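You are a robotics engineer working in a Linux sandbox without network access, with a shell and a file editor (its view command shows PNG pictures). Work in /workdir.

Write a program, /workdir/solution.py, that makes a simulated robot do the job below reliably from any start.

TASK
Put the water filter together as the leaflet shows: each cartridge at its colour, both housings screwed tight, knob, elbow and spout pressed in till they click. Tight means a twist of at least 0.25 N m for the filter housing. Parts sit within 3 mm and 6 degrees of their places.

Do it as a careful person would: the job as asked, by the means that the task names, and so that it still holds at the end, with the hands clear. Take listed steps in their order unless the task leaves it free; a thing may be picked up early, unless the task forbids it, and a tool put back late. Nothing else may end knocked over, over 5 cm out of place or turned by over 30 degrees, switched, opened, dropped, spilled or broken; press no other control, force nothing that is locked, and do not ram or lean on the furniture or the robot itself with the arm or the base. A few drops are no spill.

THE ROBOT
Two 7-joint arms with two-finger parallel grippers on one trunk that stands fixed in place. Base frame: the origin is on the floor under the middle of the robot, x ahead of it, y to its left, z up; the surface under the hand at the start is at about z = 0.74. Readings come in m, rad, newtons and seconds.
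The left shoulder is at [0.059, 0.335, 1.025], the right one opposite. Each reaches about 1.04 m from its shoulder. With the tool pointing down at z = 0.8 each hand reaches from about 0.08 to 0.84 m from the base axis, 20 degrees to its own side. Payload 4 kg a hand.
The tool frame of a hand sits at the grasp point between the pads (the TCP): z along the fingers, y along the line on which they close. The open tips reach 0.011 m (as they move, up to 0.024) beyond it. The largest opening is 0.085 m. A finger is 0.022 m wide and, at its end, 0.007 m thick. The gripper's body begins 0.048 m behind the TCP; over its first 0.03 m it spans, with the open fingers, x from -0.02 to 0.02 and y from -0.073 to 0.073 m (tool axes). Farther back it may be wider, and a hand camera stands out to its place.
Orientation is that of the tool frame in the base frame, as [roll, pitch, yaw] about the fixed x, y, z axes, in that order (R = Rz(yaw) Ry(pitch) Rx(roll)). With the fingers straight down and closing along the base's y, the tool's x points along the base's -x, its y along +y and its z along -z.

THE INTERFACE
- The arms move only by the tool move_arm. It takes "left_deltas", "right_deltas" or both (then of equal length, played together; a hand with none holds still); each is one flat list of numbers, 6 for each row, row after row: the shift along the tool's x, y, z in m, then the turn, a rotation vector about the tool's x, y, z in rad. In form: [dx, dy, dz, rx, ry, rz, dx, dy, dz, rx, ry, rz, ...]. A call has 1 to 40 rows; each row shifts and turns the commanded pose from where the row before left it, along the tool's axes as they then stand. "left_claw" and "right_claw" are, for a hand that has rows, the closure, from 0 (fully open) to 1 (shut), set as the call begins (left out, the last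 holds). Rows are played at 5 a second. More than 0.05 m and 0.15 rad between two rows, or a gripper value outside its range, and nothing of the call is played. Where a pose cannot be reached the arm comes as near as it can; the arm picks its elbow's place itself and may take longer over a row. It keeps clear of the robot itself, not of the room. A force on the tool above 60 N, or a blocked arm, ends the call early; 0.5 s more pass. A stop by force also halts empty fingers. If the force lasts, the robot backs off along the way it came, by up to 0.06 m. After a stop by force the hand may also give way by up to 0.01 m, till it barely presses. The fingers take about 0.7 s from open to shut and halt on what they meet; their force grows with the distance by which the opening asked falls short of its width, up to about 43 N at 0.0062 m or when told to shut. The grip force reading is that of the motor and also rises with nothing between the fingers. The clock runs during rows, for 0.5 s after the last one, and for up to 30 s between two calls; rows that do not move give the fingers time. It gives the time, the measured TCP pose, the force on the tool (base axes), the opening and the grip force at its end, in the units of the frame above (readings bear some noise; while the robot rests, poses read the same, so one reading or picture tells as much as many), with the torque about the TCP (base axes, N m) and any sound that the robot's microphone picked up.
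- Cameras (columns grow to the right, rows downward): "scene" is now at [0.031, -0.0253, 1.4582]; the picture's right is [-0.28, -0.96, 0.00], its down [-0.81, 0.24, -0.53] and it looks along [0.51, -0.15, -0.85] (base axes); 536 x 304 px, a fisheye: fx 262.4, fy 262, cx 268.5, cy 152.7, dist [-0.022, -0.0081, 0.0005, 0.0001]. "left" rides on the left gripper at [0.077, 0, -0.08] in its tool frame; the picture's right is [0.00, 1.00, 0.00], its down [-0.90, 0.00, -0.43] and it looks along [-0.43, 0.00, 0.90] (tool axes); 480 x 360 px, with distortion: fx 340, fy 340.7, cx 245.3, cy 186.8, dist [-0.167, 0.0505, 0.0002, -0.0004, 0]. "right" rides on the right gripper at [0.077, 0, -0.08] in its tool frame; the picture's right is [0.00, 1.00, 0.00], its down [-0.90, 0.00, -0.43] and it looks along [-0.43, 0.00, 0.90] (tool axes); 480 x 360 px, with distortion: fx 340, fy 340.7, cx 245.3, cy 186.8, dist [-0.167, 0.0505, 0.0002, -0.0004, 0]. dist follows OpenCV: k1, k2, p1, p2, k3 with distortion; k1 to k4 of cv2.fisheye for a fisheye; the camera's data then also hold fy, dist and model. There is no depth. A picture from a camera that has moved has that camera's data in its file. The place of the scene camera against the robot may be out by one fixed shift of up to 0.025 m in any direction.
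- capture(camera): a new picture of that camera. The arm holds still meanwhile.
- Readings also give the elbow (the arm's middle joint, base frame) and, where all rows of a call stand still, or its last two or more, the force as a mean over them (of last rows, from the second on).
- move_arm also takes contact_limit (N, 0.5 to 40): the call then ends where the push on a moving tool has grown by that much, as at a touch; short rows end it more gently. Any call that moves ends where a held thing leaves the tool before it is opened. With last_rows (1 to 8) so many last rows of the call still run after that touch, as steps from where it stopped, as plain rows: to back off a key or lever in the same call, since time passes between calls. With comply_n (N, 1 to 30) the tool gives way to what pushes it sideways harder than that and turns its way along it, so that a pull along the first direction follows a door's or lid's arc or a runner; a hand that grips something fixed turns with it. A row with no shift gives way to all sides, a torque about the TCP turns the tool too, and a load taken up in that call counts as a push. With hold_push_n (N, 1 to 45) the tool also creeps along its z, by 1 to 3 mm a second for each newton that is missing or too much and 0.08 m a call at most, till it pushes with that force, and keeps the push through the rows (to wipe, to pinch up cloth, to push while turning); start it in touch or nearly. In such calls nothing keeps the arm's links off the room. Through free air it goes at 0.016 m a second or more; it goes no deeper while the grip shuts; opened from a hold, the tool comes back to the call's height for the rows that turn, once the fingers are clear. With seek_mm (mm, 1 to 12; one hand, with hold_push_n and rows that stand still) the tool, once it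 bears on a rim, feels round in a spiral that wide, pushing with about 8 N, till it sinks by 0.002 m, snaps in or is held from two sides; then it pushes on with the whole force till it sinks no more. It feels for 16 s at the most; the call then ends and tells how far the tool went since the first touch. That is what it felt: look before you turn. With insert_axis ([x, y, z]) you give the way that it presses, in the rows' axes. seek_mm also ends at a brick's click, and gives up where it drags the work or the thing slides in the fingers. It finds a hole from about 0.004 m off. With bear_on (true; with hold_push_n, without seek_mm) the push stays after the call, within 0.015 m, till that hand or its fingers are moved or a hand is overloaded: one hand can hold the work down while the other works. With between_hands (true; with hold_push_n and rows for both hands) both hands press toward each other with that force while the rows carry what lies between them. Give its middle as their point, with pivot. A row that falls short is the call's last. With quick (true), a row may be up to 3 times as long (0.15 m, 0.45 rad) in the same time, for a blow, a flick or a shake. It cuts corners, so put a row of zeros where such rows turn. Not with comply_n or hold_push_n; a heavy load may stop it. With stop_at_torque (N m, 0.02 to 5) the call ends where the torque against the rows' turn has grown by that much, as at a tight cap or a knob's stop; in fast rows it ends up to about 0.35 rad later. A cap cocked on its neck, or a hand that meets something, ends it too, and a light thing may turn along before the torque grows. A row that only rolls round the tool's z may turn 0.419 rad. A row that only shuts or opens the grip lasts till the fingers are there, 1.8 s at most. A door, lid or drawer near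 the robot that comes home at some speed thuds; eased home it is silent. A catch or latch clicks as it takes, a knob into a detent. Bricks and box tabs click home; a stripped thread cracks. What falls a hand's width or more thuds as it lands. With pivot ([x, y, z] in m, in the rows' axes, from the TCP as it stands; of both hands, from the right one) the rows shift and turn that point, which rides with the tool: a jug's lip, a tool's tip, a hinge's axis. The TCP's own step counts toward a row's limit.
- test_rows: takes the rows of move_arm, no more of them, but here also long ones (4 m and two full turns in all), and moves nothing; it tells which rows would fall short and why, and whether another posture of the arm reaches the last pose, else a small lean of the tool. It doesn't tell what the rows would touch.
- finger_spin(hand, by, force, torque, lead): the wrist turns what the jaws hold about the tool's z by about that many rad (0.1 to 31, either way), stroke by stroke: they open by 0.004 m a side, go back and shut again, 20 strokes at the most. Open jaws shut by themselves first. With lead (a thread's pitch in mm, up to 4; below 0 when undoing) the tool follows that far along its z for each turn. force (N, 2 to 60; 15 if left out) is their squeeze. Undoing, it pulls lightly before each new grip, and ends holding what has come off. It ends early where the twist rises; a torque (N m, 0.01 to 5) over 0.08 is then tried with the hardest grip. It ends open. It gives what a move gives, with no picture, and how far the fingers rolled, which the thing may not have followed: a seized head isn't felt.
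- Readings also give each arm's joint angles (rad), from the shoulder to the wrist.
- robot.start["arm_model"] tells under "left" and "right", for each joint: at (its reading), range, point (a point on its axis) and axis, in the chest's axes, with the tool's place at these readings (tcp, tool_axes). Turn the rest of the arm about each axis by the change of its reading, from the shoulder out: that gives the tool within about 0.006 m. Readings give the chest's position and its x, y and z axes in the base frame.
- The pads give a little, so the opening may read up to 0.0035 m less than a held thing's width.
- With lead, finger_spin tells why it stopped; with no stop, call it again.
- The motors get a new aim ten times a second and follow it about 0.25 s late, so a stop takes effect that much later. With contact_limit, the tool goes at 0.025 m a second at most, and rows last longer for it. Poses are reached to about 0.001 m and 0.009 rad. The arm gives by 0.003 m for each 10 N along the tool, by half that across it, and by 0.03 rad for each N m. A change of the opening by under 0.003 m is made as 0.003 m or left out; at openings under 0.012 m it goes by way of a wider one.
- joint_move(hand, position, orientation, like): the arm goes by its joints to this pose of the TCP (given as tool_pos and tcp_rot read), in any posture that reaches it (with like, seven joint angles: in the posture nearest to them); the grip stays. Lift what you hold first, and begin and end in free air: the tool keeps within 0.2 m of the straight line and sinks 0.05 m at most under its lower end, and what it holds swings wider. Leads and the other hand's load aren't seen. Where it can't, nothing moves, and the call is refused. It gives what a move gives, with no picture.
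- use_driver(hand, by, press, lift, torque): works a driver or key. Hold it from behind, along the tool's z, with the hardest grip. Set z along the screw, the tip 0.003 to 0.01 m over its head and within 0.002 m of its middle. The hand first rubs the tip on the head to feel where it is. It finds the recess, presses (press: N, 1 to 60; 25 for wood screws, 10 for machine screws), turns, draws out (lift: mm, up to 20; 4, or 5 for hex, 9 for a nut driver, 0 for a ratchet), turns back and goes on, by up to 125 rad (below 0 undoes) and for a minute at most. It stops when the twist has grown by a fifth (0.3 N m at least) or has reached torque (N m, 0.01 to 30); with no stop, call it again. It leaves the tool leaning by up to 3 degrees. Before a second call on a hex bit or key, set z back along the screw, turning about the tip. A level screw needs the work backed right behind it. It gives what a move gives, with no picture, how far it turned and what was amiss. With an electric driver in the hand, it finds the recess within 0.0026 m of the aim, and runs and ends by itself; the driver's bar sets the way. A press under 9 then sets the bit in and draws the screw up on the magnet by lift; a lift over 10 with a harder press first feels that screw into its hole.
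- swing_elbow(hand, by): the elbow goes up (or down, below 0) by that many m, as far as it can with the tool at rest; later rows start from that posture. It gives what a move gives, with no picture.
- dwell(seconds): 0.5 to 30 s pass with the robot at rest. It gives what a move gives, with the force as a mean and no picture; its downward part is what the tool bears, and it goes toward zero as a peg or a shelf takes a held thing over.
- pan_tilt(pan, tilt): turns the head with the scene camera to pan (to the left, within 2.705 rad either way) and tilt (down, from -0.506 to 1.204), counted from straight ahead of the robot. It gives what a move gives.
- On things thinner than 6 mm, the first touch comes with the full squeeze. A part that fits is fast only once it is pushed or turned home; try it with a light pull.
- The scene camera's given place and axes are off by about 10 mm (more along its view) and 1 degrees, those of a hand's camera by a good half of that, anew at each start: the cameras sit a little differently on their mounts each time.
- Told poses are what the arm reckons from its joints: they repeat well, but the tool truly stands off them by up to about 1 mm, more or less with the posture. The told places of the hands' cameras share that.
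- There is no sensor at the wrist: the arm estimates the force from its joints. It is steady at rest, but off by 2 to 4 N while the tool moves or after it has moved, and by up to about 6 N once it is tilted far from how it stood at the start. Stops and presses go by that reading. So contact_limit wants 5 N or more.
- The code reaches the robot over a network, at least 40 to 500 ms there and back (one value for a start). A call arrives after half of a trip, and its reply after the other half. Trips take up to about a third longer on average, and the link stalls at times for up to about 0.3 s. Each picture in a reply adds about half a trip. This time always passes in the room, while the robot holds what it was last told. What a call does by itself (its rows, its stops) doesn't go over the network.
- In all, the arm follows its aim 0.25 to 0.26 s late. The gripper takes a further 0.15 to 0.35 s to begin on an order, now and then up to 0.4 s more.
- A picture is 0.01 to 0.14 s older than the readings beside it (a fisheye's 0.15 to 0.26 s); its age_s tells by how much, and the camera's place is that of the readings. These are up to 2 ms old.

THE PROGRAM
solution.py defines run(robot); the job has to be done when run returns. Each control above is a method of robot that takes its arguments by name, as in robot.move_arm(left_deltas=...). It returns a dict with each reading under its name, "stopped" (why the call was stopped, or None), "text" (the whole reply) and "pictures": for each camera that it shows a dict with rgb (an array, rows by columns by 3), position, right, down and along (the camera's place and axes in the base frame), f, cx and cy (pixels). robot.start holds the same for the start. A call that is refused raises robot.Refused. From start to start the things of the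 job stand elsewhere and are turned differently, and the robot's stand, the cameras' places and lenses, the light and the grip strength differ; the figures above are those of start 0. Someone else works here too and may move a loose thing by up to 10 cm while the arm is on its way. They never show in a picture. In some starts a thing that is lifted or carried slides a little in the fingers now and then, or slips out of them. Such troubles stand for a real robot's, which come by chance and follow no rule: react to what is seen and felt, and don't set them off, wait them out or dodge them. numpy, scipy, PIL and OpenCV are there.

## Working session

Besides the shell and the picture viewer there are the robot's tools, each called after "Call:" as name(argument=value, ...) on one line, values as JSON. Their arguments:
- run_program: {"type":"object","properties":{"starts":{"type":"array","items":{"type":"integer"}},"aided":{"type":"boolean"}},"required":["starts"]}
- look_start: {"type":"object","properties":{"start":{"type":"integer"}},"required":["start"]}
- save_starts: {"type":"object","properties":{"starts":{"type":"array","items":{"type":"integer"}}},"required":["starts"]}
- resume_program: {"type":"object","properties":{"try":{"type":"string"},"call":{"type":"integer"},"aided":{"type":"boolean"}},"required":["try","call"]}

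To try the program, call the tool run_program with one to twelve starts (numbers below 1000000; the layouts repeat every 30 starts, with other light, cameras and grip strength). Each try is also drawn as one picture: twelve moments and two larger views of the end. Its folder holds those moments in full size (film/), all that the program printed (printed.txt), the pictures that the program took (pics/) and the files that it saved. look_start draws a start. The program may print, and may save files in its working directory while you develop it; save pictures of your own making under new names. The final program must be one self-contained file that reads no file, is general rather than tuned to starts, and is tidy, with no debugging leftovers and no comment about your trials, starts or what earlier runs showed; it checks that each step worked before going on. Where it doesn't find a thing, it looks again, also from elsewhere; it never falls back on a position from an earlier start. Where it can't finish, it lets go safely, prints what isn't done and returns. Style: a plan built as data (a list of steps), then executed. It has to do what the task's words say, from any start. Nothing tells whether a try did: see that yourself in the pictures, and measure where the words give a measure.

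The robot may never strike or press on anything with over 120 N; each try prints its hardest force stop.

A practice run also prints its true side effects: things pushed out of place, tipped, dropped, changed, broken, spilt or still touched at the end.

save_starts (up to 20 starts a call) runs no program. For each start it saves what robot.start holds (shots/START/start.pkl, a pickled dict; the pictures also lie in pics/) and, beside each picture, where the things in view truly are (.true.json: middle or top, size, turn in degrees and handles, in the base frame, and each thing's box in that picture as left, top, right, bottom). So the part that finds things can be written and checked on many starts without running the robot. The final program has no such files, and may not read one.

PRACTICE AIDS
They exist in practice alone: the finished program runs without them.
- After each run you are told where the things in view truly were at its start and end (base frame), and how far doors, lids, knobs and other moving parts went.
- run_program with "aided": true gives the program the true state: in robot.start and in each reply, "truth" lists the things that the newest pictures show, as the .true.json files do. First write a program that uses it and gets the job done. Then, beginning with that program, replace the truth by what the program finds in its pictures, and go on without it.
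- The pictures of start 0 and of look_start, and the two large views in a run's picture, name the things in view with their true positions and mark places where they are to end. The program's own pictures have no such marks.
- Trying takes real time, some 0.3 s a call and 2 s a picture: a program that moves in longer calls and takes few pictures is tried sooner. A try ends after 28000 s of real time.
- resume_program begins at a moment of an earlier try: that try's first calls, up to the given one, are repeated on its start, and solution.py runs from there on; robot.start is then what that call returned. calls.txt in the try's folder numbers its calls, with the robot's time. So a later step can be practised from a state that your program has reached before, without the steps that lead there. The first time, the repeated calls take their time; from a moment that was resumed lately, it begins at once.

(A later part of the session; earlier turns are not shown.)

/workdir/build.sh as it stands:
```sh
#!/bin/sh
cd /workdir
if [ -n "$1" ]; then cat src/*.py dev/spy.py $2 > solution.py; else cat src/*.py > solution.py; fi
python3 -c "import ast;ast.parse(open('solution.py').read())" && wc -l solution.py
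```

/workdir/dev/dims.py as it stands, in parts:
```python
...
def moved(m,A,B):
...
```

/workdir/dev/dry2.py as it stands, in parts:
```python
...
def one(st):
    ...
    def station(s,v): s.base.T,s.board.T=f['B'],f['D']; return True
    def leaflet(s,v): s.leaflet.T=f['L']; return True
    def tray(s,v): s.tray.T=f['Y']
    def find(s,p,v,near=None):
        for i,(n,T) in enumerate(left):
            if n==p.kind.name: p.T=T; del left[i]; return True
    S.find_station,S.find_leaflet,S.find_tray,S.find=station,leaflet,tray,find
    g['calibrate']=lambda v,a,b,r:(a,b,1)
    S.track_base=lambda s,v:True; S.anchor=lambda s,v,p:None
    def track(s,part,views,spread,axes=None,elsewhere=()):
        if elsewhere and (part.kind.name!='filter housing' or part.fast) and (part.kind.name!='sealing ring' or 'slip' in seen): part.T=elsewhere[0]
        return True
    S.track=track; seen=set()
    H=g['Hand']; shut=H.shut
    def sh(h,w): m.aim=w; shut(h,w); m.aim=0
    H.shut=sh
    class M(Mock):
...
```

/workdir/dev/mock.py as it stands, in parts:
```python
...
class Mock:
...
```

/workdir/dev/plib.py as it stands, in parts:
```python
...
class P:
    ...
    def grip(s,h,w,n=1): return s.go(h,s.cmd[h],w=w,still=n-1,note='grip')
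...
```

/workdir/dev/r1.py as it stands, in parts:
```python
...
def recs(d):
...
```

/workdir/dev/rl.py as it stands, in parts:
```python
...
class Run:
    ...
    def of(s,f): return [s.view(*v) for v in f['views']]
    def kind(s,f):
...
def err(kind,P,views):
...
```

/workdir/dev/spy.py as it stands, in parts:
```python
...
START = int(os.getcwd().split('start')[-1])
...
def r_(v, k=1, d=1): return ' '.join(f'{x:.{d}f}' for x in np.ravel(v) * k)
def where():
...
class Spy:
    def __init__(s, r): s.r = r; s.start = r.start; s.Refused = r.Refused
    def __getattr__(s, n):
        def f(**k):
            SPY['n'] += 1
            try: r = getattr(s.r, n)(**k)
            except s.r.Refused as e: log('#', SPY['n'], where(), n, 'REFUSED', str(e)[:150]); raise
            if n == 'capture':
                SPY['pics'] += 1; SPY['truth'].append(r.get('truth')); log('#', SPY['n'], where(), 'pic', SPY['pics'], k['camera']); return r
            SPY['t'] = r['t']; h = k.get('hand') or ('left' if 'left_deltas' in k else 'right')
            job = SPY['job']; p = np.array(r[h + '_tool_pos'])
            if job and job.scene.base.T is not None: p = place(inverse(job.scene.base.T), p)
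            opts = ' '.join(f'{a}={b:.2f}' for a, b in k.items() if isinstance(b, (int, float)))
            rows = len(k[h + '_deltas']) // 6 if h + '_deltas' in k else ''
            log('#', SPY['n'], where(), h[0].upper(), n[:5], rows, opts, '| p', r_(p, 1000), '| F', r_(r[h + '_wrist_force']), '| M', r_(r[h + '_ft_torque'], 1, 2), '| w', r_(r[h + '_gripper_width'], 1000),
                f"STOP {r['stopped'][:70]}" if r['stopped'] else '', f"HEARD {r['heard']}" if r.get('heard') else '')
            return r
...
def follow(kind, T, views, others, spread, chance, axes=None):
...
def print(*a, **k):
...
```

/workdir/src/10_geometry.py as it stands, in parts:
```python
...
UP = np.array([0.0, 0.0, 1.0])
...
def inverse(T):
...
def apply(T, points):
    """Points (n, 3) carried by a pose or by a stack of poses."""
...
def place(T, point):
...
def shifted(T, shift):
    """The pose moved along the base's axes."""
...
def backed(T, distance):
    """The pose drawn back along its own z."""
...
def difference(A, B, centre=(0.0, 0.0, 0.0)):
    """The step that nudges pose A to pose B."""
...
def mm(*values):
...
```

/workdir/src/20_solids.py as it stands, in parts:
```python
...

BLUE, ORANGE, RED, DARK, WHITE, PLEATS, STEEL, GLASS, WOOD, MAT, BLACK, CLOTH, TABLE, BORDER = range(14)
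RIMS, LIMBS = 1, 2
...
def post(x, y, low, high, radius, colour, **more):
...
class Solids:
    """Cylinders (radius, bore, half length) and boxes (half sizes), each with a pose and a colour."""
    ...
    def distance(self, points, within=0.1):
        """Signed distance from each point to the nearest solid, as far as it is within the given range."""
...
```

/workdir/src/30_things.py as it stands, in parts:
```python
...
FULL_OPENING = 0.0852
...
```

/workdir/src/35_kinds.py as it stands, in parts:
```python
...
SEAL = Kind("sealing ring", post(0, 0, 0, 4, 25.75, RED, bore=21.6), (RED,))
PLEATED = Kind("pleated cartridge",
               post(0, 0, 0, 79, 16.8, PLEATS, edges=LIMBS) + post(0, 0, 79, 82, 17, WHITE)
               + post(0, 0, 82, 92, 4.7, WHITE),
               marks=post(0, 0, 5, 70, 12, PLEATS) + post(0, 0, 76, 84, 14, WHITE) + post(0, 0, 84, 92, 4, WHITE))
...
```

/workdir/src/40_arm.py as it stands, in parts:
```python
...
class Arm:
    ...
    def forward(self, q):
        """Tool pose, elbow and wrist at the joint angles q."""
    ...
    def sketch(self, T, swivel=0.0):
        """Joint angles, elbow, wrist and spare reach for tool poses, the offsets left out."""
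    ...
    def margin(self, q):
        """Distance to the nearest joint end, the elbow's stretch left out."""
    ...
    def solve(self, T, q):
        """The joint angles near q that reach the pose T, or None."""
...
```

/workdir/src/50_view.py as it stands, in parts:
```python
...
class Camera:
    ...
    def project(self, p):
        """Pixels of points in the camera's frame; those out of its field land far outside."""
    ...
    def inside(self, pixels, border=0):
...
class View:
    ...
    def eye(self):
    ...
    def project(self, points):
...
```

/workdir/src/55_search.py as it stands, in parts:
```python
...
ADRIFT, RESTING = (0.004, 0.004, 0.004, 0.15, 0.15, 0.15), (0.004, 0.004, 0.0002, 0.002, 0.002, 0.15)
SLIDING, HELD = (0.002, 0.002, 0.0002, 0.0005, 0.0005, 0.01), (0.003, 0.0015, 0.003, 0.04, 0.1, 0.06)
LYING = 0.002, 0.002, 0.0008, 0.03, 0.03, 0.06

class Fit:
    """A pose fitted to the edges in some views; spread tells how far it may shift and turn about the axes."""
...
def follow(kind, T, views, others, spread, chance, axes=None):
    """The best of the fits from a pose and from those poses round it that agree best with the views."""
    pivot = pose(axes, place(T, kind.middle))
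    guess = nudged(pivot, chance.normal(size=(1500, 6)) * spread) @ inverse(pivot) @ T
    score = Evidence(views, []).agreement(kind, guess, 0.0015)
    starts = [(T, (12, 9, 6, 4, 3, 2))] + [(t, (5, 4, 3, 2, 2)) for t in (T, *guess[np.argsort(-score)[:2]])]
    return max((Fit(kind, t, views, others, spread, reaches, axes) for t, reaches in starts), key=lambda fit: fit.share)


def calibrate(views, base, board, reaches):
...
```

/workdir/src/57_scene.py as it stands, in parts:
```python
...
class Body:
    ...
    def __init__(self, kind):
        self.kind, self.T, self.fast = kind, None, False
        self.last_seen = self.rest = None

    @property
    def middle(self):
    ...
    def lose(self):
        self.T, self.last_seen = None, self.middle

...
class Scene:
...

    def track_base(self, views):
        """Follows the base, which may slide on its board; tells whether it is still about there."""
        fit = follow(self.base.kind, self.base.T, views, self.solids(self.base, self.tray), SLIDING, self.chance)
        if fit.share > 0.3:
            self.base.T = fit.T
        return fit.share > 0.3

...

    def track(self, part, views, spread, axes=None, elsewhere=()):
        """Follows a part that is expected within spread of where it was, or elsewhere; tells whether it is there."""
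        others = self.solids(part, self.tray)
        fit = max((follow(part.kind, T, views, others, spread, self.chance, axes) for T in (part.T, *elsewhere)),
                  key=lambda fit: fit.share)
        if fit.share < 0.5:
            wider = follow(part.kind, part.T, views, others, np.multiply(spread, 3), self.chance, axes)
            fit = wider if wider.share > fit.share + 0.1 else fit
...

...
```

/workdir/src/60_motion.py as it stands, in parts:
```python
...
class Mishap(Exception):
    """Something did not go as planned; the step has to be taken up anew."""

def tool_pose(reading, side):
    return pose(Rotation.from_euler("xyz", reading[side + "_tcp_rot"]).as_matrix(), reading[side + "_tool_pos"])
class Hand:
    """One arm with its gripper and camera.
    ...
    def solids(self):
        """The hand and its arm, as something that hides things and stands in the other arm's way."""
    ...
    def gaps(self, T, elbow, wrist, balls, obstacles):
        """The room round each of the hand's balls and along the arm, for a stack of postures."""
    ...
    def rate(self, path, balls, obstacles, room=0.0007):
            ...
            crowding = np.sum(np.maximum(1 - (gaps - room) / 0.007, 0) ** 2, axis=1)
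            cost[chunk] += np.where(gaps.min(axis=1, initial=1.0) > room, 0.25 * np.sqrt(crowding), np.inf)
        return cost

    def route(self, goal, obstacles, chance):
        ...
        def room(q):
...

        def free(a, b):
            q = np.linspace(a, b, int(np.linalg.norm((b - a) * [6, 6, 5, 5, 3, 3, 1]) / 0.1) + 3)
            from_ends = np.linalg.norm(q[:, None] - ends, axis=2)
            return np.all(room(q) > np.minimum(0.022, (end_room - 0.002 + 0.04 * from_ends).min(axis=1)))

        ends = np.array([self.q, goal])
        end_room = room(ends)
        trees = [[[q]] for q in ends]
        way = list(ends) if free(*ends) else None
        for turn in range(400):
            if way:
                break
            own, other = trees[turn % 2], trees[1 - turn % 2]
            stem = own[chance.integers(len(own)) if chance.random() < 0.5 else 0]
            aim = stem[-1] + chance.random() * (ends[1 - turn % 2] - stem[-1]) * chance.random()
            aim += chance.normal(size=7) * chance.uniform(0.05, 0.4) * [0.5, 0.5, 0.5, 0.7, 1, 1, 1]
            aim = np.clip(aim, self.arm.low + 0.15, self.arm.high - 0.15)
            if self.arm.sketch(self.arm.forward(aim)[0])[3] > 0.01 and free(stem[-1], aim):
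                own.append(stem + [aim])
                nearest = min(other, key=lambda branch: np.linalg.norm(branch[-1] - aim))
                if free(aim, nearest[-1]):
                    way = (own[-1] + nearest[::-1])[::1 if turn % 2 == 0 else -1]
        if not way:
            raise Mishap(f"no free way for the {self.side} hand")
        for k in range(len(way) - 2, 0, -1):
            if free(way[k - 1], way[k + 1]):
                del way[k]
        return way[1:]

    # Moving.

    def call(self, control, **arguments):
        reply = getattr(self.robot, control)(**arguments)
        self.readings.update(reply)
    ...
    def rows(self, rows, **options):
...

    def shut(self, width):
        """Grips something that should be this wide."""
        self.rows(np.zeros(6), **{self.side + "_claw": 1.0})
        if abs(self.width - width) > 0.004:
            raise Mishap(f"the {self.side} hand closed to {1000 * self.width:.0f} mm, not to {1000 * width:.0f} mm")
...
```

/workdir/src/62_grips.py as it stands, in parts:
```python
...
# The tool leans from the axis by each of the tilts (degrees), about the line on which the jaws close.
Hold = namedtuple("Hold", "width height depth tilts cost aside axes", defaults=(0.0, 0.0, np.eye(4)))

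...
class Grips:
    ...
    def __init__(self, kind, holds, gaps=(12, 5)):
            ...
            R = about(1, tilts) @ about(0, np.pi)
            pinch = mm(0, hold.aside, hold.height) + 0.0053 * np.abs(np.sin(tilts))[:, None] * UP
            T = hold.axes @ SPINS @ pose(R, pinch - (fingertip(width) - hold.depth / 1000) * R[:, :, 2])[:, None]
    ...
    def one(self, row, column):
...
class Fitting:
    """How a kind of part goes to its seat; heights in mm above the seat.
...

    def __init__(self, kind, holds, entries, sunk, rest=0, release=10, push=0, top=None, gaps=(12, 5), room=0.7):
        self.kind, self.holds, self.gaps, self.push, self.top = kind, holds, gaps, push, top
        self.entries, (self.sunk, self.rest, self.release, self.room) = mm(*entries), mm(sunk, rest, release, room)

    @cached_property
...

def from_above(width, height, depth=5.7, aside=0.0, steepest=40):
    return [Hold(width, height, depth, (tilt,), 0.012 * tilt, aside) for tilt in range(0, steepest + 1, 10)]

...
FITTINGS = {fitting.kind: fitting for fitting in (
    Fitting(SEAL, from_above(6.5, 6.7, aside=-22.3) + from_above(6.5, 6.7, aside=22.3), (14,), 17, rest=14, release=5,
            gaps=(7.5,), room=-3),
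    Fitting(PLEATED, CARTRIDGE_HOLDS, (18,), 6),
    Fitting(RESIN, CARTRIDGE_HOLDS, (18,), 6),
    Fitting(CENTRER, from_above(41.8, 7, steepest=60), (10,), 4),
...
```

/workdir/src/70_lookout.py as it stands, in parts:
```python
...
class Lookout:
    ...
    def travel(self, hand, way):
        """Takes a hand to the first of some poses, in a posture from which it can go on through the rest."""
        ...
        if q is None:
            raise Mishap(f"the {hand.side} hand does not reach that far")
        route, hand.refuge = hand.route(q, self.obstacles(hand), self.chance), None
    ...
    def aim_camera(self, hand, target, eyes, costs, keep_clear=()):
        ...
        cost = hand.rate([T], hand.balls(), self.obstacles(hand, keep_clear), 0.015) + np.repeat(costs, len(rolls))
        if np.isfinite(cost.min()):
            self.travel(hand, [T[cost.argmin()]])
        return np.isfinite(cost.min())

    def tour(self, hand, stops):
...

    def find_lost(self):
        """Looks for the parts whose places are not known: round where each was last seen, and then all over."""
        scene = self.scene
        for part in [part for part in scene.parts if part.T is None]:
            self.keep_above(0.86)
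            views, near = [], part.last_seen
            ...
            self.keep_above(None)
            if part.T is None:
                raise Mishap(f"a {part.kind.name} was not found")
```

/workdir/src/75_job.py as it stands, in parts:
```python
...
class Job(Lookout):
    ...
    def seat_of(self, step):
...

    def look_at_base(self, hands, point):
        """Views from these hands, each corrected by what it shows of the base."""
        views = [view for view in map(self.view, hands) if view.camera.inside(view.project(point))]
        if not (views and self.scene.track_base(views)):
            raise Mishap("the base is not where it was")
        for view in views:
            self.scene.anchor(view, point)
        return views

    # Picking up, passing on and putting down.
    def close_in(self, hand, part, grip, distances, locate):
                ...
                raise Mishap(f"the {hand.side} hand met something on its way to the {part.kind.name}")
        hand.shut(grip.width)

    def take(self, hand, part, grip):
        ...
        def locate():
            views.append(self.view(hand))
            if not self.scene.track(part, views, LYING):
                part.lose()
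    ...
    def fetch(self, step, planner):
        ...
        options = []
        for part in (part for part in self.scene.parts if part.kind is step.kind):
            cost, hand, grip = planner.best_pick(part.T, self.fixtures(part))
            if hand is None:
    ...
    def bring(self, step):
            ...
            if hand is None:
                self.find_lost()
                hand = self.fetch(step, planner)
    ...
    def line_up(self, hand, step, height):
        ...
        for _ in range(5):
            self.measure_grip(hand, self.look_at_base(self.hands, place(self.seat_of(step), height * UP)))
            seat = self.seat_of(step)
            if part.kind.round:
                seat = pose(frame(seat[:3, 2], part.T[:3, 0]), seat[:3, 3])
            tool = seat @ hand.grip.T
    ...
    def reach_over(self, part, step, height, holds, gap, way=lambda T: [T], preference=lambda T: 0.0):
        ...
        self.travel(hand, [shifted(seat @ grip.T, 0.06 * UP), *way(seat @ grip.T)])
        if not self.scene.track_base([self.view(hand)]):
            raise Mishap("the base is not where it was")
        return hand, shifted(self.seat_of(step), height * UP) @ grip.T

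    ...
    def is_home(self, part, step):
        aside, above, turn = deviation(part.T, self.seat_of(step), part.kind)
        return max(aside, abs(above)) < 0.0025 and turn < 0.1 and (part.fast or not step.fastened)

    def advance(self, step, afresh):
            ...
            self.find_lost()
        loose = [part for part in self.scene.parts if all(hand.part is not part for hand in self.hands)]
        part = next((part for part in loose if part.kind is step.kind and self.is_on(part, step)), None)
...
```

```bash
cd /workdir; python3 - <<'EOF'
s=open('src/60_motion.py').read()
a=s.index("        def free(a, b):"); b=s.index("        if not way:\n            raise Mishap(f\"no free way")
s=s[:a]+'''        def free(a, b):
            q = np.linspace(a, b, int(np.linalg.norm((b - a) * [6, 6, 5, 5, 3, 3, 1]) / 0.1) + 3)
            from_ends = np.linalg.norm(q[:, None] - ends, axis=2)
            needed = np.minimum(0.022, (end_room - 0.003 + 0.04 * from_ends).min(axis=1))
            return all(np.all(room(q[k::6]) > needed[k::6]) for k in (2, 5, 0, 3, 1, 4) if k < len(q))

        def sprout(q, towards):
            """A posture near q: with the tool higher up, or on the way to another one."""
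            if chance.random() < 0.6:
                T = self.arm.forward(q)[0]
                step = chance.normal(size=3) * 0.025 + chance.uniform(0, 0.15) * UP
                return self.arm.solve(backed(shifted(T, step), chance.uniform(-0.03, 0.06)), q)
            q = q + chance.random(7) * chance.random() * (towards - q)
            return q + chance.normal(size=7) * chance.uniform(0.03, 0.3) * [0.5, 0.5, 0.5, 0.7, 1, 1, 1]

        ends = np.array([self.q, goal])
        end_room = room(ends)
        trees = [[[q]] for q in ends]
        way = list(ends) if free(*ends) else None
        for turn in range(600):
            if way:
                break
            own, other = trees[turn % 2], trees[1 - turn % 2]
            stem = own[chance.integers(len(own))]
            aim = sprout(stem[-1], ends[1 - turn % 2])
            if aim is None or self.arm.margin(aim) < 0.1 or self.arm.sketch(self.arm.forward(aim)[0])[3] < 0.01:
                continue
            if free(stem[-1], aim):
                own.append(stem + [aim])
                nearest = sorted(other, key=lambda branch: np.linalg.norm(branch[-1] - aim))[:2]
                way = next(((own[-1] + branch[::-1])[::1 if turn % 2 == 0 else -1]
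                            for branch in (other[0], *nearest) if free(aim, branch[-1])), None)
'''+s[b:]
s=s.replace("""            cost[chunk] += np.where(gaps.min(axis=1, initial=1.0) > room, 0.25 * np.sqrt(crowding), np.inf)
""","""            cost[chunk] += np.where(gaps.min(axis=1, initial=1.0) > room, 0.25 * np.sqrt(crowding), np.inf)
            cost[chunk] += 25 * (0.04 - gaps[:, -6:].min(axis=1))
""")
s=s.replace("""        for k in range(len(way) - 2, 0, -1):
            if free(way[k - 1], way[k + 1]):
                del way[k]
        return way[1:]
""","""        legs = []
        while len(way) > 1:
            way = way[next(k for k in range(len(way) - 1, 0, -1) if k == 1 or free(way[0], way[k])):]
            legs.append(way[0])
        return legs
""")
open('src/60_motion.py','w').write(s)
EOF
cd dev; export OMP_NUM_THREADS=1 OPENBLAS_NUM_THREADS=1; python3 r1.py /tmp/dry_start{3,2,6,10} | grep -E "ok|FAIL" | tr '\n' ' '
```

```text
  FAIL 10.5s   ok 3 9.5s   ok 3 0.4s   ok 3 3.5s   ok 3 3.6s   ok 3 3.7s   ok 3 3.6s   ok 3 0.4s   ok 3 0.4s   ok 3 0.4s   ok 3 0.5s   ok 2 0.2s   ok 3 7.2s   ok 3 5.1s   ok 2 0.3s   FAIL 9.5s   ok 3 10.5s 
```

```bash
cd /workdir/dev; cat > r2.py <<'EOF'
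from r1 import *
d=sys.argv[1]; m=Mock(globals(),int(d.split('start')[-1])); r=[r for r in recs(d) if r['what']=='route'][int(sys.argv[2])]
h=Hand(m,r['side'],dict(m.start)); h.readings.update(r['readings']); ob=Solids(r['obstacles']); B=r['balls']
def who(q):
    T,e,w=h.arm.forward(q); P=np.r_[np.c_[apply(T,B[:,:3]),B[:,3]],np.c_[np.linspace(e,w,6),np.full(6,.06)]]
    g=np.array([Solids([it]).distance(P[:,:3])-P[:,3] for it in ob.items]); i,j=np.unravel_index(g.argmin(),g.shape)
    return f'{g.min()*1000:.0f} item {i}/{len(g)} at {ob.T[i,:3,3]} size {ob.size[i]} ball {B[j,:4] if j<len(B) else j-len(B)}'
q=r['goal']; T=h.arm.forward(q)[0]; print(T,h.arm.forward(q)[1:],h.arm.sketch(T)[3])
for s in [(0,0,0),(0,0,.03),(0,0,.06),(0,0,.1),(0,0,.2),(0,.05,0),(0,-.05,0),(-.04,0,.04)]:
    a=h.arm.solve(shifted(T,s),q); print(s,a,h.arm.margin(a),who(a))
EOF
export OMP_NUM_THREADS=1 OPENBLAS_NUM_THREADS=1; python3 r2.py /tmp/dry_start3 0; python3 r2.py /tmp/dry_start10 0
```

```text
[[-0.19  -0.761  0.62   0.556]
 [-0.828  0.463  0.315 -0.152]
 [-0.527 -0.453 -0.719  0.871]
 [ 0.     0.     0.     1.   ]] (array([0.299, 0.036, 1.208]), array([ 0.364, -0.25 ,  1.093])) 0.07710188515666327
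(0, 0, 0) [ 0.904  1.129 -0.5    0.92   1.237  1.448  0.436] 0.5939694170335239 19 item 28/81 at [ 0.393 -0.06   0.858] size [0.211 0.028 0.152] ball [ 0.066  0.032 -0.156  0.016]
(0, 0, 0.03) [ 0.904  1.093 -0.509  0.897  1.224  1.483  0.482] 0.5588761415838495 28 item 79/81 at [ 0.203 -0.282  1.171] size [0.055 0.    0.21 ] ball 4
(0, 0, 0.06) [ 0.907  1.062 -0.516  0.864  1.213  1.52   0.531] 0.5217709040997507 10 item 79/81 at [ 0.203 -0.282  1.171] size [0.055 0.    0.21 ] ball 4
(0, 0, 0.1) [ 0.914  1.026 -0.523  0.806  1.2    1.573  0.603] 0.4689875580086531 -16 item 79/81 at [ 0.203 -0.282  1.171] size [0.055 0.    0.21 ] ball 5
(0, 0, 0.2) [ 0.964  0.985 -0.518  0.545  1.2    1.727  0.839] 0.3147190031348399 -74 item 80/81 at [ 0.487 -0.17   1.287] size [0.05  0.    0.157] ball 5
(0, 0.05, 0) [ 0.82   1.032 -0.504  1.162  1.251  1.371  0.333] 0.6708470780313653 4 item 34/81 at [ 0.627 -0.105  0.858] size [0.024 0.    0.044] ball [-0.007 -0.046  0.008  0.003]
(0, -0.05, 0) [ 1.003  1.258 -0.49   0.591  1.231  1.536  0.588] 0.5061510559169105 20 item 0/81 at [0.  0.  0.6] size [0.2 0.  0.6] ball 0
(-0.04, 0, 0.04) [ 0.936  1.04  -0.522  0.992  1.206  1.511  0.404] 0.5312833193740931 -1 item 79/81 at [ 0.203 -0.282  1.171] size [0.055 0.    0.21 ] ball 5
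[[-0.572  0.494  0.655  0.586]
 [ 0.572  0.812 -0.112  0.065]
 [-0.587  0.311 -0.747  0.872]
 [ 0.     0.     0.     1.   ]] (array([ 0.334, -0.15 ,  1.289]), array([0.384, 0.1  , 1.104])) 0.19166277541422416
(0, 0, 0) [ 0.601  0.902 -0.585  1.48   1.42   1.081  0.655] 0.9608185387498187 27 item 32/81 at [ 0.398 -0.062  0.858] size [0.211 0.028 0.152] ball [ 0.066 -0.032 -0.156  0.016]
(0, 0, 0.03) [ 0.59   0.859 -0.608  1.458  1.375  1.11   0.72 ] 0.932295800979702 20 item 64/81 at [0.631 0.065 0.938] size [0.009 0.    0.03 ] ball [-0.013  0.035 -0.025  0.007]
(0, 0, 0.06) [ 0.581  0.819 -0.629  1.43   1.331  1.141  0.787] 0.9012742469750377 -2 item 80/81 at [0.526 0.114 1.224] size [0.05  0.    0.157] ball 5
(0, 0, 0.1) [ 0.572  0.77  -0.654  1.381  1.275  1.186  0.876] 0.8555823580731388 -25 item 80/81 at [0.526 0.114 1.224] size [0.05  0.    0.157] ball 5
(0, 0, 0.2) [ 0.569  0.682 -0.703  1.201  1.165  1.33   1.101] 0.7125011646620147 -41 item 80/81 at [0.526 0.114 1.224] size [0.05  0.    0.157] ball [ 0.     0.    -0.173  0.048]
(0, 0.05, 0) [ 0.684  0.975 -0.589  1.306  1.382  1.149  0.728] 0.8933867545505538 16 item 79/81 at [0.223 0.257 1.135] size [0.055 0.    0.21 ] ball 5
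(0, -0.05, 0) [ 0.518  0.835 -0.576  1.634  1.467  1.011  0.592] 0.8971548868969186 14 item 25/81 at [ 0.626 -0.015  0.855] size [0.024 0.    0.044] ball [-0.007 -0.034  0.016  0.003]
(-0.04, 0, 0.04) [ 0.625  0.806 -0.626  1.541  1.356  1.142  0.651] 0.8997518543997394 11 item 79/81 at [0.223 0.257 1.135] size [0.055 0.    0.21 ] ball 5
```

```bash
cd /workdir
python3 - <<'EOF'
import re
def sub(f,a,b,n=1):
    s=open(f).read(); assert s.count(a)>=1,(f,a); open(f,'w').write(s.replace(a,b) if n==0 else s.replace(a,b,n))
sub('src/35_kinds.py','''               post(0, 0, 0, 79, 16.8, PLEATS, edges=LIMBS) + post(0, 0, 79, 82, 17, WHITE)
               + post(0, 0, 82, 92, 4.7, WHITE),''','''               post(0, 0, 5, 77, 16.7, PLEATS, edges=LIMBS) + post(0, 0, 0, 5, 17, GREY) + post(0, 0, 77, 82, 17, GREY)
               + post(0, 0, 82, 92, 4.7, GREY),''')
sub('src/20_solids.py','WHITE, PLEATS, STEEL, GLASS, WOOD, MAT, BLACK, CLOTH, TABLE, BORDER = range(14)','WHITE, GREY, PLEATS, STEEL, GLASS, WOOD, MAT, BLACK, CLOTH, TABLE, BORDER = range(15)')
sub('src/55_search.py','SLIDING, HELD = (0.002, 0.002, 0.0002, 0.0005, 0.0005, 0.01)','SLIDING, HELD = (0.002, 0.002, 1e-6, 1e-6, 1e-6, 0.01)')
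s=open('src/57_scene.py').read()
a=s.index("    def track_base(self, views):"); b=s.index("    def track(self, part, views")
s=s[:a]+'''    def track_base(self, views, point):
        """Follows the base, which may slide on its board, and sets the views right by what they show of it.

        A point of it matters most. Returns the views that show it.
        """
        base, others, fits = self.base, self.solids(self.base, self.tray), {}
        for view in views:
            fit = follow(base.kind, base.T, [view], others, SLIDING, self.chance)
            if fit.share < 0.6:
                wider = follow(base.kind, base.T, [view], others, np.multiply(SLIDING, 5), self.chance)
                fit = wider if wider.share > fit.share + 0.1 else fit
            if fit.share > 0.45 and fit.found > 20:
                fits[view] = fit
        if fits:
            base.T = max(fits.values(), key=lambda fit: fit.found).T
        for view, fit in fits.items():
            view.told = base.T @ inverse(fit.T) @ view.told
            self.anchor(view, point)
        return list(fits)

    def anchor(self, view, point):
        """Corrects a view's place by what it shows of the base round this point of it."""
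        base, piece = self.base, copy(self.base.kind)
        gaps = np.array([Solids([item]).distance(point[None], 1.0)[0] for item in piece.shape.items])
        for radius in (0.08, 0.035):
            piece.shape, piece.middle = Solids(compress(base.kind.shape.items, gaps < radius)), point
            others = self.solids(base, self.tray) + list(compress(base.solids(), gaps >= radius))
            fit = Fit(piece, base.T, [view], others, (0.001,) * 3 + (0.002,) * 3, (3, 2, 2))
            if fit.found > 20:
                view.told = base.T @ inverse(fit.T) @ view.told

'''+s[b:]
s=s.replace("        self.last_seen = self.rest = None\n","        self.last_seen = self.rest = None\n        self.hunted = False\n")
s=s.replace("        self.T, self.last_seen = None, self.middle","        self.T, self.last_seen, self.hunted = None, self.middle, False")
open('src/57_scene.py','w').write(s)

sub('src/70_lookout.py','''        if np.isfinite(cost.min()):
            self.travel(hand, [T[cost.argmin()]])
        return np.isfinite(cost.min())
''','''        wrists = backed(T, hand.arm.hand)[:, :3, 3]
        apart = hand.outward * (wrists[:, 1] - backed(self.other(hand).T, hand.arm.hand)[1, 3])
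        cost += np.where(apart > 0.08, 10 * np.maximum(0.22 - apart, 0), np.inf)
        for _ in range(3):
            best = cost.argmin()
            if not np.isfinite(cost[best]):
                break
            try:
                self.travel(hand, [T[best]])
                return True
            except NoWay:
                cost[np.linalg.norm(wrists - wrists[best], axis=1) < 0.12] = np.inf
        return False
''')
sub('src/70_lookout.py','raise Mishap(f"the {hand.side} hand does not reach that far")','raise NoWay(f"the {hand.side} hand does not reach that far")')
sub('src/60_motion.py','raise Mishap(f"no free way','raise NoWay(f"no free way')
sub('src/60_motion.py','''def tool_pose(''','''class NoWay(Mishap):
    """A hand finds no way to where it should go, and has not moved."""


def tool_pose(''')
sub('src/70_lookout.py','''    def find_lost(self):
        """Looks for the parts whose places are not known: round where each was last seen, and then all over."""
        scene = self.scene
        for part in [part for part in scene.parts if part.T is None]:
''','''    def find_lost(self, needed):
        """Looks for the parts whose places are not known: round where each was last seen, and then all over.

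        Only for a part of the needed kind is a search that failed made again.
        """
        scene = self.scene
        for part in [part for part in scene.parts if part.T is None and (part.kind is needed or not part.hunted)]:
            part.hunted = True
''')
sub('src/70_lookout.py','''            if part.T is None:
                raise Mishap(f"a {part.kind.name} was not found")
''','''        if all(part.T is None for part in scene.parts if part.kind is needed):
            raise Mishap(f"the {needed.name} was not found")
''')
f='src/75_job.py'
sub(f,'''    def look_at_base(self, hands, point):
        """Views from these hands, each corrected by what it shows of the base."""
        views = [view for view in map(self.view, hands) if view.camera.inside(view.project(point))]
        if not (views and self.scene.track_base(views)):
            raise Mishap("the base is not where it was")
        for view in views:
            self.scene.anchor(view, point)
        return views
''','''    def look_at_seat(self, hands, step, height):
        """Views from these hands of a spot over a seat, each set right by what it shows of the base."""
        point = mm(*step.seat) + height * UP
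        views = [view for view in map(self.view, hands)
                 if view.camera.inside(view.project(place(self.scene.base.T, point)), -60)]
        views = self.scene.track_base(views, point)
        if not views:
            raise Mishap("the base is not where it was")
        return views
''')
sub(f,'self.look_at_base(self.hands, place(self.seat_of(step), height * UP))','self.look_at_seat(self.hands, step, height)')
sub(f,'''        seat = self.seat_of(step)
        views = self.look_at_base(self.hands, place(seat, part.kind.heart))
''','''        views = self.look_at_seat(self.hands, step, part.kind.heart[2])
''')
sub(f,'''        if not self.scene.track_base([self.view(hand)]):
            raise Mishap("the base is not where it was")
''','''        self.look_at_seat([hand], step, 0.0)
''')
sub(f,'self.find_lost()','self.find_lost(step.kind)',0)
sub(f,'if part.kind is step.kind):\n            cost','if part.kind is step.kind and part.T is not None):\n            cost')
sub(f,'loose = [part for part in self.scene.parts if all(','loose = [part for part in self.scene.parts if part.T is not None and all(')
sub(f,'return max(aside, abs(above)) < 0.0025 and turn','return max(aside, above, -above / 2) < 0.0025 and turn')
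sub(f,'        hand.shut(grip.width)\n','        hand.shut(grip.width, FITTINGS[part.kind].squeeze)\n')
sub('src/60_motion.py','''    def shut(self, width):
        """Grips something that should be this wide."""
        self.rows(np.zeros(6), **{self.side + "_claw": 1.0})
''','''    def shut(self, width, squeeze=FULL_OPENING):
        """Grips something that should be this wide, asking for an opening that is less by squeeze."""
        self.rows(np.zeros(6), **{self.side + "_claw": float(min(1 - (width - squeeze) / FULL_OPENING, 1))})
''')
f='src/62_grips.py'
sub(f,'''    def __init__(self, kind, holds, entries, sunk, rest=0, release=10, push=0, top=None, gaps=(12, 5), room=0.7):
        self.kind, self.holds, self.gaps, self.push, self.top = kind, holds, gaps, push, top
        self.entries, (self.sunk, self.rest, self.release, self.room) = mm(*entries), mm(sunk, rest, release, room)
''','''    def __init__(self, kind, holds, entries, sunk, rest=0, release=10, push=0, top=None, gaps=(12, 5), room=0.7, squeeze=90):
        self.kind, self.holds, self.gaps, self.push, self.top = kind, holds, gaps, push, top
        self.entries, (self.sunk, self.rest, self.release, self.room) = mm(*entries), mm(sunk, rest, release, room)
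        self.squeeze = squeeze / 1000
''')
sub(f,'''    Fitting(SEAL, from_above(6.5, 6.7, aside=-22.3) + from_above(6.5, 6.7, aside=22.3), (14,), 17, rest=14, release=5,
            gaps=(7.5,), room=-3),''','''    Fitting(SEAL, from_above(51.5, 6.2), (14,), 9, room=0.2, squeeze=1.5),''')
sub(f,'hold.aside, hold.height','0, hold.height'); sub(f,'tilts cost aside axes", defaults=(0.0, 0.0, np.eye(4))','tilts cost axes", defaults=(0.0, np.eye(4))')
sub(f,'depth=5.7, aside=0.0, steepest=40','depth=5.7, steepest=40'); sub(f,'0.012 * tilt, aside)','0.012 * tilt)')
sub('dev/dry2.py','S.track_base=lambda s,v:True','S.track_base=lambda s,v,p:v or [0]'); sub('dev/dry2.py','def sh(h,w): m.aim=w; shut(h,w)','def sh(h,w,*a): m.aim=w; shut(h,w,*a)')
sub('dev/spy.py',"r_(r[h + '_gripper_width'], 1000),","r_(r[h + '_gripper_width'], 1000), f\"g{r[h + '_gripper_force']:.0f}\",")
EOF
cat > dev/x1.py <<'EOF'
FITTINGS[SEAL].squeeze = (0.0015, 0.0035, 0.09)[START // 30 % 3]
ATTEMPTS = 4
EOF
cd dev; cat > p3.py <<'EOF'
# refits the follow calls of runs for one kind; error statistics
from rl import *
np.set_printoptions(linewidth=200,suppress=True,precision=1)
word=sys.argv[1]
for name in sys.argv[2:]:
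    R=Run(name); last=None
    for f in R.follows:
        if word not in f['kind'] or f['views'][-1][0]==last: continue
        last=f['views'][-1][0]; V=R.of(f); K=R.kind(f)
        fit=follow(K,f['T'],V,f['others'],f['spread'],np.random.default_rng(0),f['axes'])
        print(name,last,f['where'][-28:],f"{f['share']:.2f}",err(K,f['out'],V),'->',f'{fit.share:.2f}',err(K,fit.T,V))
EOF
export OMP_NUM_THREADS=1 OPENBLAS_NUM_THREADS=1; sed -i 's/^    def of(s,f).*/&\n    def fix(s,items): return items/' rl.py; python3 p3.py pleated 014:0 014:5 | awk 'NR<14 || (NR>50 && NR<64)'
```

```text
014:0 42 take/close_in/locate/track 1.00 [-0.8 -0.8  1.7  2. ] -> 0.96 [-0.9 -1.   1.3  2.1]
014:0 43 take/close_in/locate/track 0.85 [0.2 0.  1.1 0.4] -> 0.83 [-0.4 -0.7  0.9  1.4]
014:0 45 t/line_up/measure_grip/track 0.64 [-0.9 -0.6 -5.8  1.1] -> 0.69 [ 0.2 -0.2  1.   0.8]
014:0 47 t/line_up/measure_grip/track 0.56 [-0.2 -1.  -1.9  0.6] -> 0.51 [-0.4 -1.1 -3.8 -0.5]
014:0 49 t/line_up/measure_grip/track 0.54 [-0.1 -1.  -2.4 -0.6] -> 0.68 [ 0.1 -0.8  0.3  0.1]
014:0 51 inspect/track 0.82 [-0.2 -1.8 -1.5  1.9] -> 0.77 [ 0.7 -0.2  1.4  1.2]
014:0 52 take/close_in/locate/track 0.96 [-1.6 -2.6 -2.3  3.8] -> 0.76 [-1.7 -2.3 -0.8  3.6]
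014:0 53 take/close_in/locate/track 0.77 [-0.1 -1.   0.8  0.9] -> 0.78 [ 0.1 -0.8  0.6  0.1]
014:0 55 t/line_up/measure_grip/track 0.60 [ 0.3 -0.2 -2.1  0.2] -> 0.69 [1.  0.1 1.1 0.2]
014:0 57 t/line_up/measure_grip/track 0.55 [-0.3 -0.4 -1.7 -0.7] -> 0.67 [ 0.  -0.2  1.  -0.2]
014:0 59 inspect/track 0.83 [-0.1 -1.3 -1.6  1.8] -> 0.72 [0.8 0.2 1.4 1.3]
014:0 60 take/close_in/locate/track 0.92 [-1.6 -1.9 -0.8  3.3] -> 0.67 [-1.8 -1.8 -0.7  3.2]
014:0 61 take/close_in/locate/track 0.80 [-4.8 -2.6 -0.7  8.7] -> 0.82 [ 0.2 -0.6  0.7  0.1]
014:5 43 take/close_in/locate/track 0.90 [-0.8  0.6  0.   0.7] -> 0.94 [-1.2 -0.1  0.1  2. ]
014:5 44 take/close_in/locate/track 0.76 [-0.7  0.3  0.2  1.7] -> 0.83 [-0.9 -0.2 -0.   1.8]
014:5 46 t/line_up/measure_grip/track 0.57 [-0.6  0.5 -0.1 -0.5] -> 0.80 [-0.5  0.8 -0.1 -0.8]
014:5 48 t/line_up/measure_grip/track 0.58 [-0.5  0.2 -0.2 -0.3] -> 0.79 [-0.5  0.6 -0.1 -0.8]
014:5 50 t/line_up/measure_grip/track 0.58 [-0.8  0.  -0.3 -0.8] -> 0.80 [-0.8  0.4 -0.1 -0.2]
014:5 52 inspect/track 0.80 [-0.3  0.3 -2.9  0.2] -> 0.82 [-0.3  0.4  0.2  0.2]
014:5 53 take/close_in/locate/track 0.59 [-0.3  0.8 -2.9  0.4] -> 0.88 [-0.4  0.6 -0.4  0.1]
014:5 54 take/close_in/locate/track 0.59 [-0.3  0.8  0.   0.7] -> 0.81 [-0.4  0.4 -0.8  0.1]
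014:5 56 t/line_up/measure_grip/track 0.58 [-0.3  0.4 -2.6 -0.4] -> 0.76 [-0.3  0.7  0.4 -0.6]
014:5 58 t/line_up/measure_grip/track 0.57 [-1.   1.   0.6  0.1] -> 0.76 [-1.   1.3  0.6  0.3]
014:5 60 t/line_up/measure_grip/track 0.60 [-0.9  0.5  0.5  0.1] -> 0.79 [-0.9  0.7  0.5  0.1]
014:5 62 inspect/track 0.80 [-0.2  0.5 -2.2  0.1] -> 0.77 [-0.2  0.7  0.6  0.3]
014:5 63 take/close_in/locate/track 0.59 [-0.6  0.6 -2.   0.1] -> 0.89 [-0.6  0.3 -0.9  0.2]
```

```bash
cd /workdir; python3 - <<'EOF'
def sub(f,a,b,n=1):
    s=open(f).read(); assert s.count(a)>=1,(f,a); open(f,'w').write(s.replace(a,b) if n==0 else s.replace(a,b,n))
sub('src/55_search.py','''    return max((Fit(kind, t, views, others, spread, reaches, axes) for t, reaches in starts), key=lambda fit: fit.share)
''','''    return max((Fit(kind, t, views, others, spread, reaches, axes) for t, reaches in starts),
               key=lambda fit: fit.share - 0.025 * np.linalg.norm(difference(pivot, fit.T @ inverse(T) @ pivot) / spread))
''')
sub('src/55_search.py','LYING = 0.002, 0.002, 0.0008, 0.03, 0.03, 0.06','LYING, STANDING = (0.002, 0.002, 0.0008, 0.03, 0.03, 0.06), (0.002, 0.002, 0.0008, 0.004, 0.004, 0.06)')
sub('src/75_job.py','self.scene.track(part, views, LYING)','self.scene.track(part, views, STANDING if planned[2, 2] > 0.9995 else LYING)')
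EOF
export OMP_NUM_THREADS=1 OPENBLAS_NUM_THREADS=1; ./build.sh dev dev/x1.py; timeout 500 python3 dev/dry2.py 6 10 2>&1 | tail; grep -c slow /tmp/dry_start{6,10}/log.txt
```

```text
2084 solution.py
end 765.1 calls 420 pics 124 cpu 45
10 t 765 calls 296
end 777.1 calls 425 pics 124 cpu 49
6 t 777 calls 301
/tmp/dry_start6/log.txt:0
/tmp/dry_start10/log.txt:0
```

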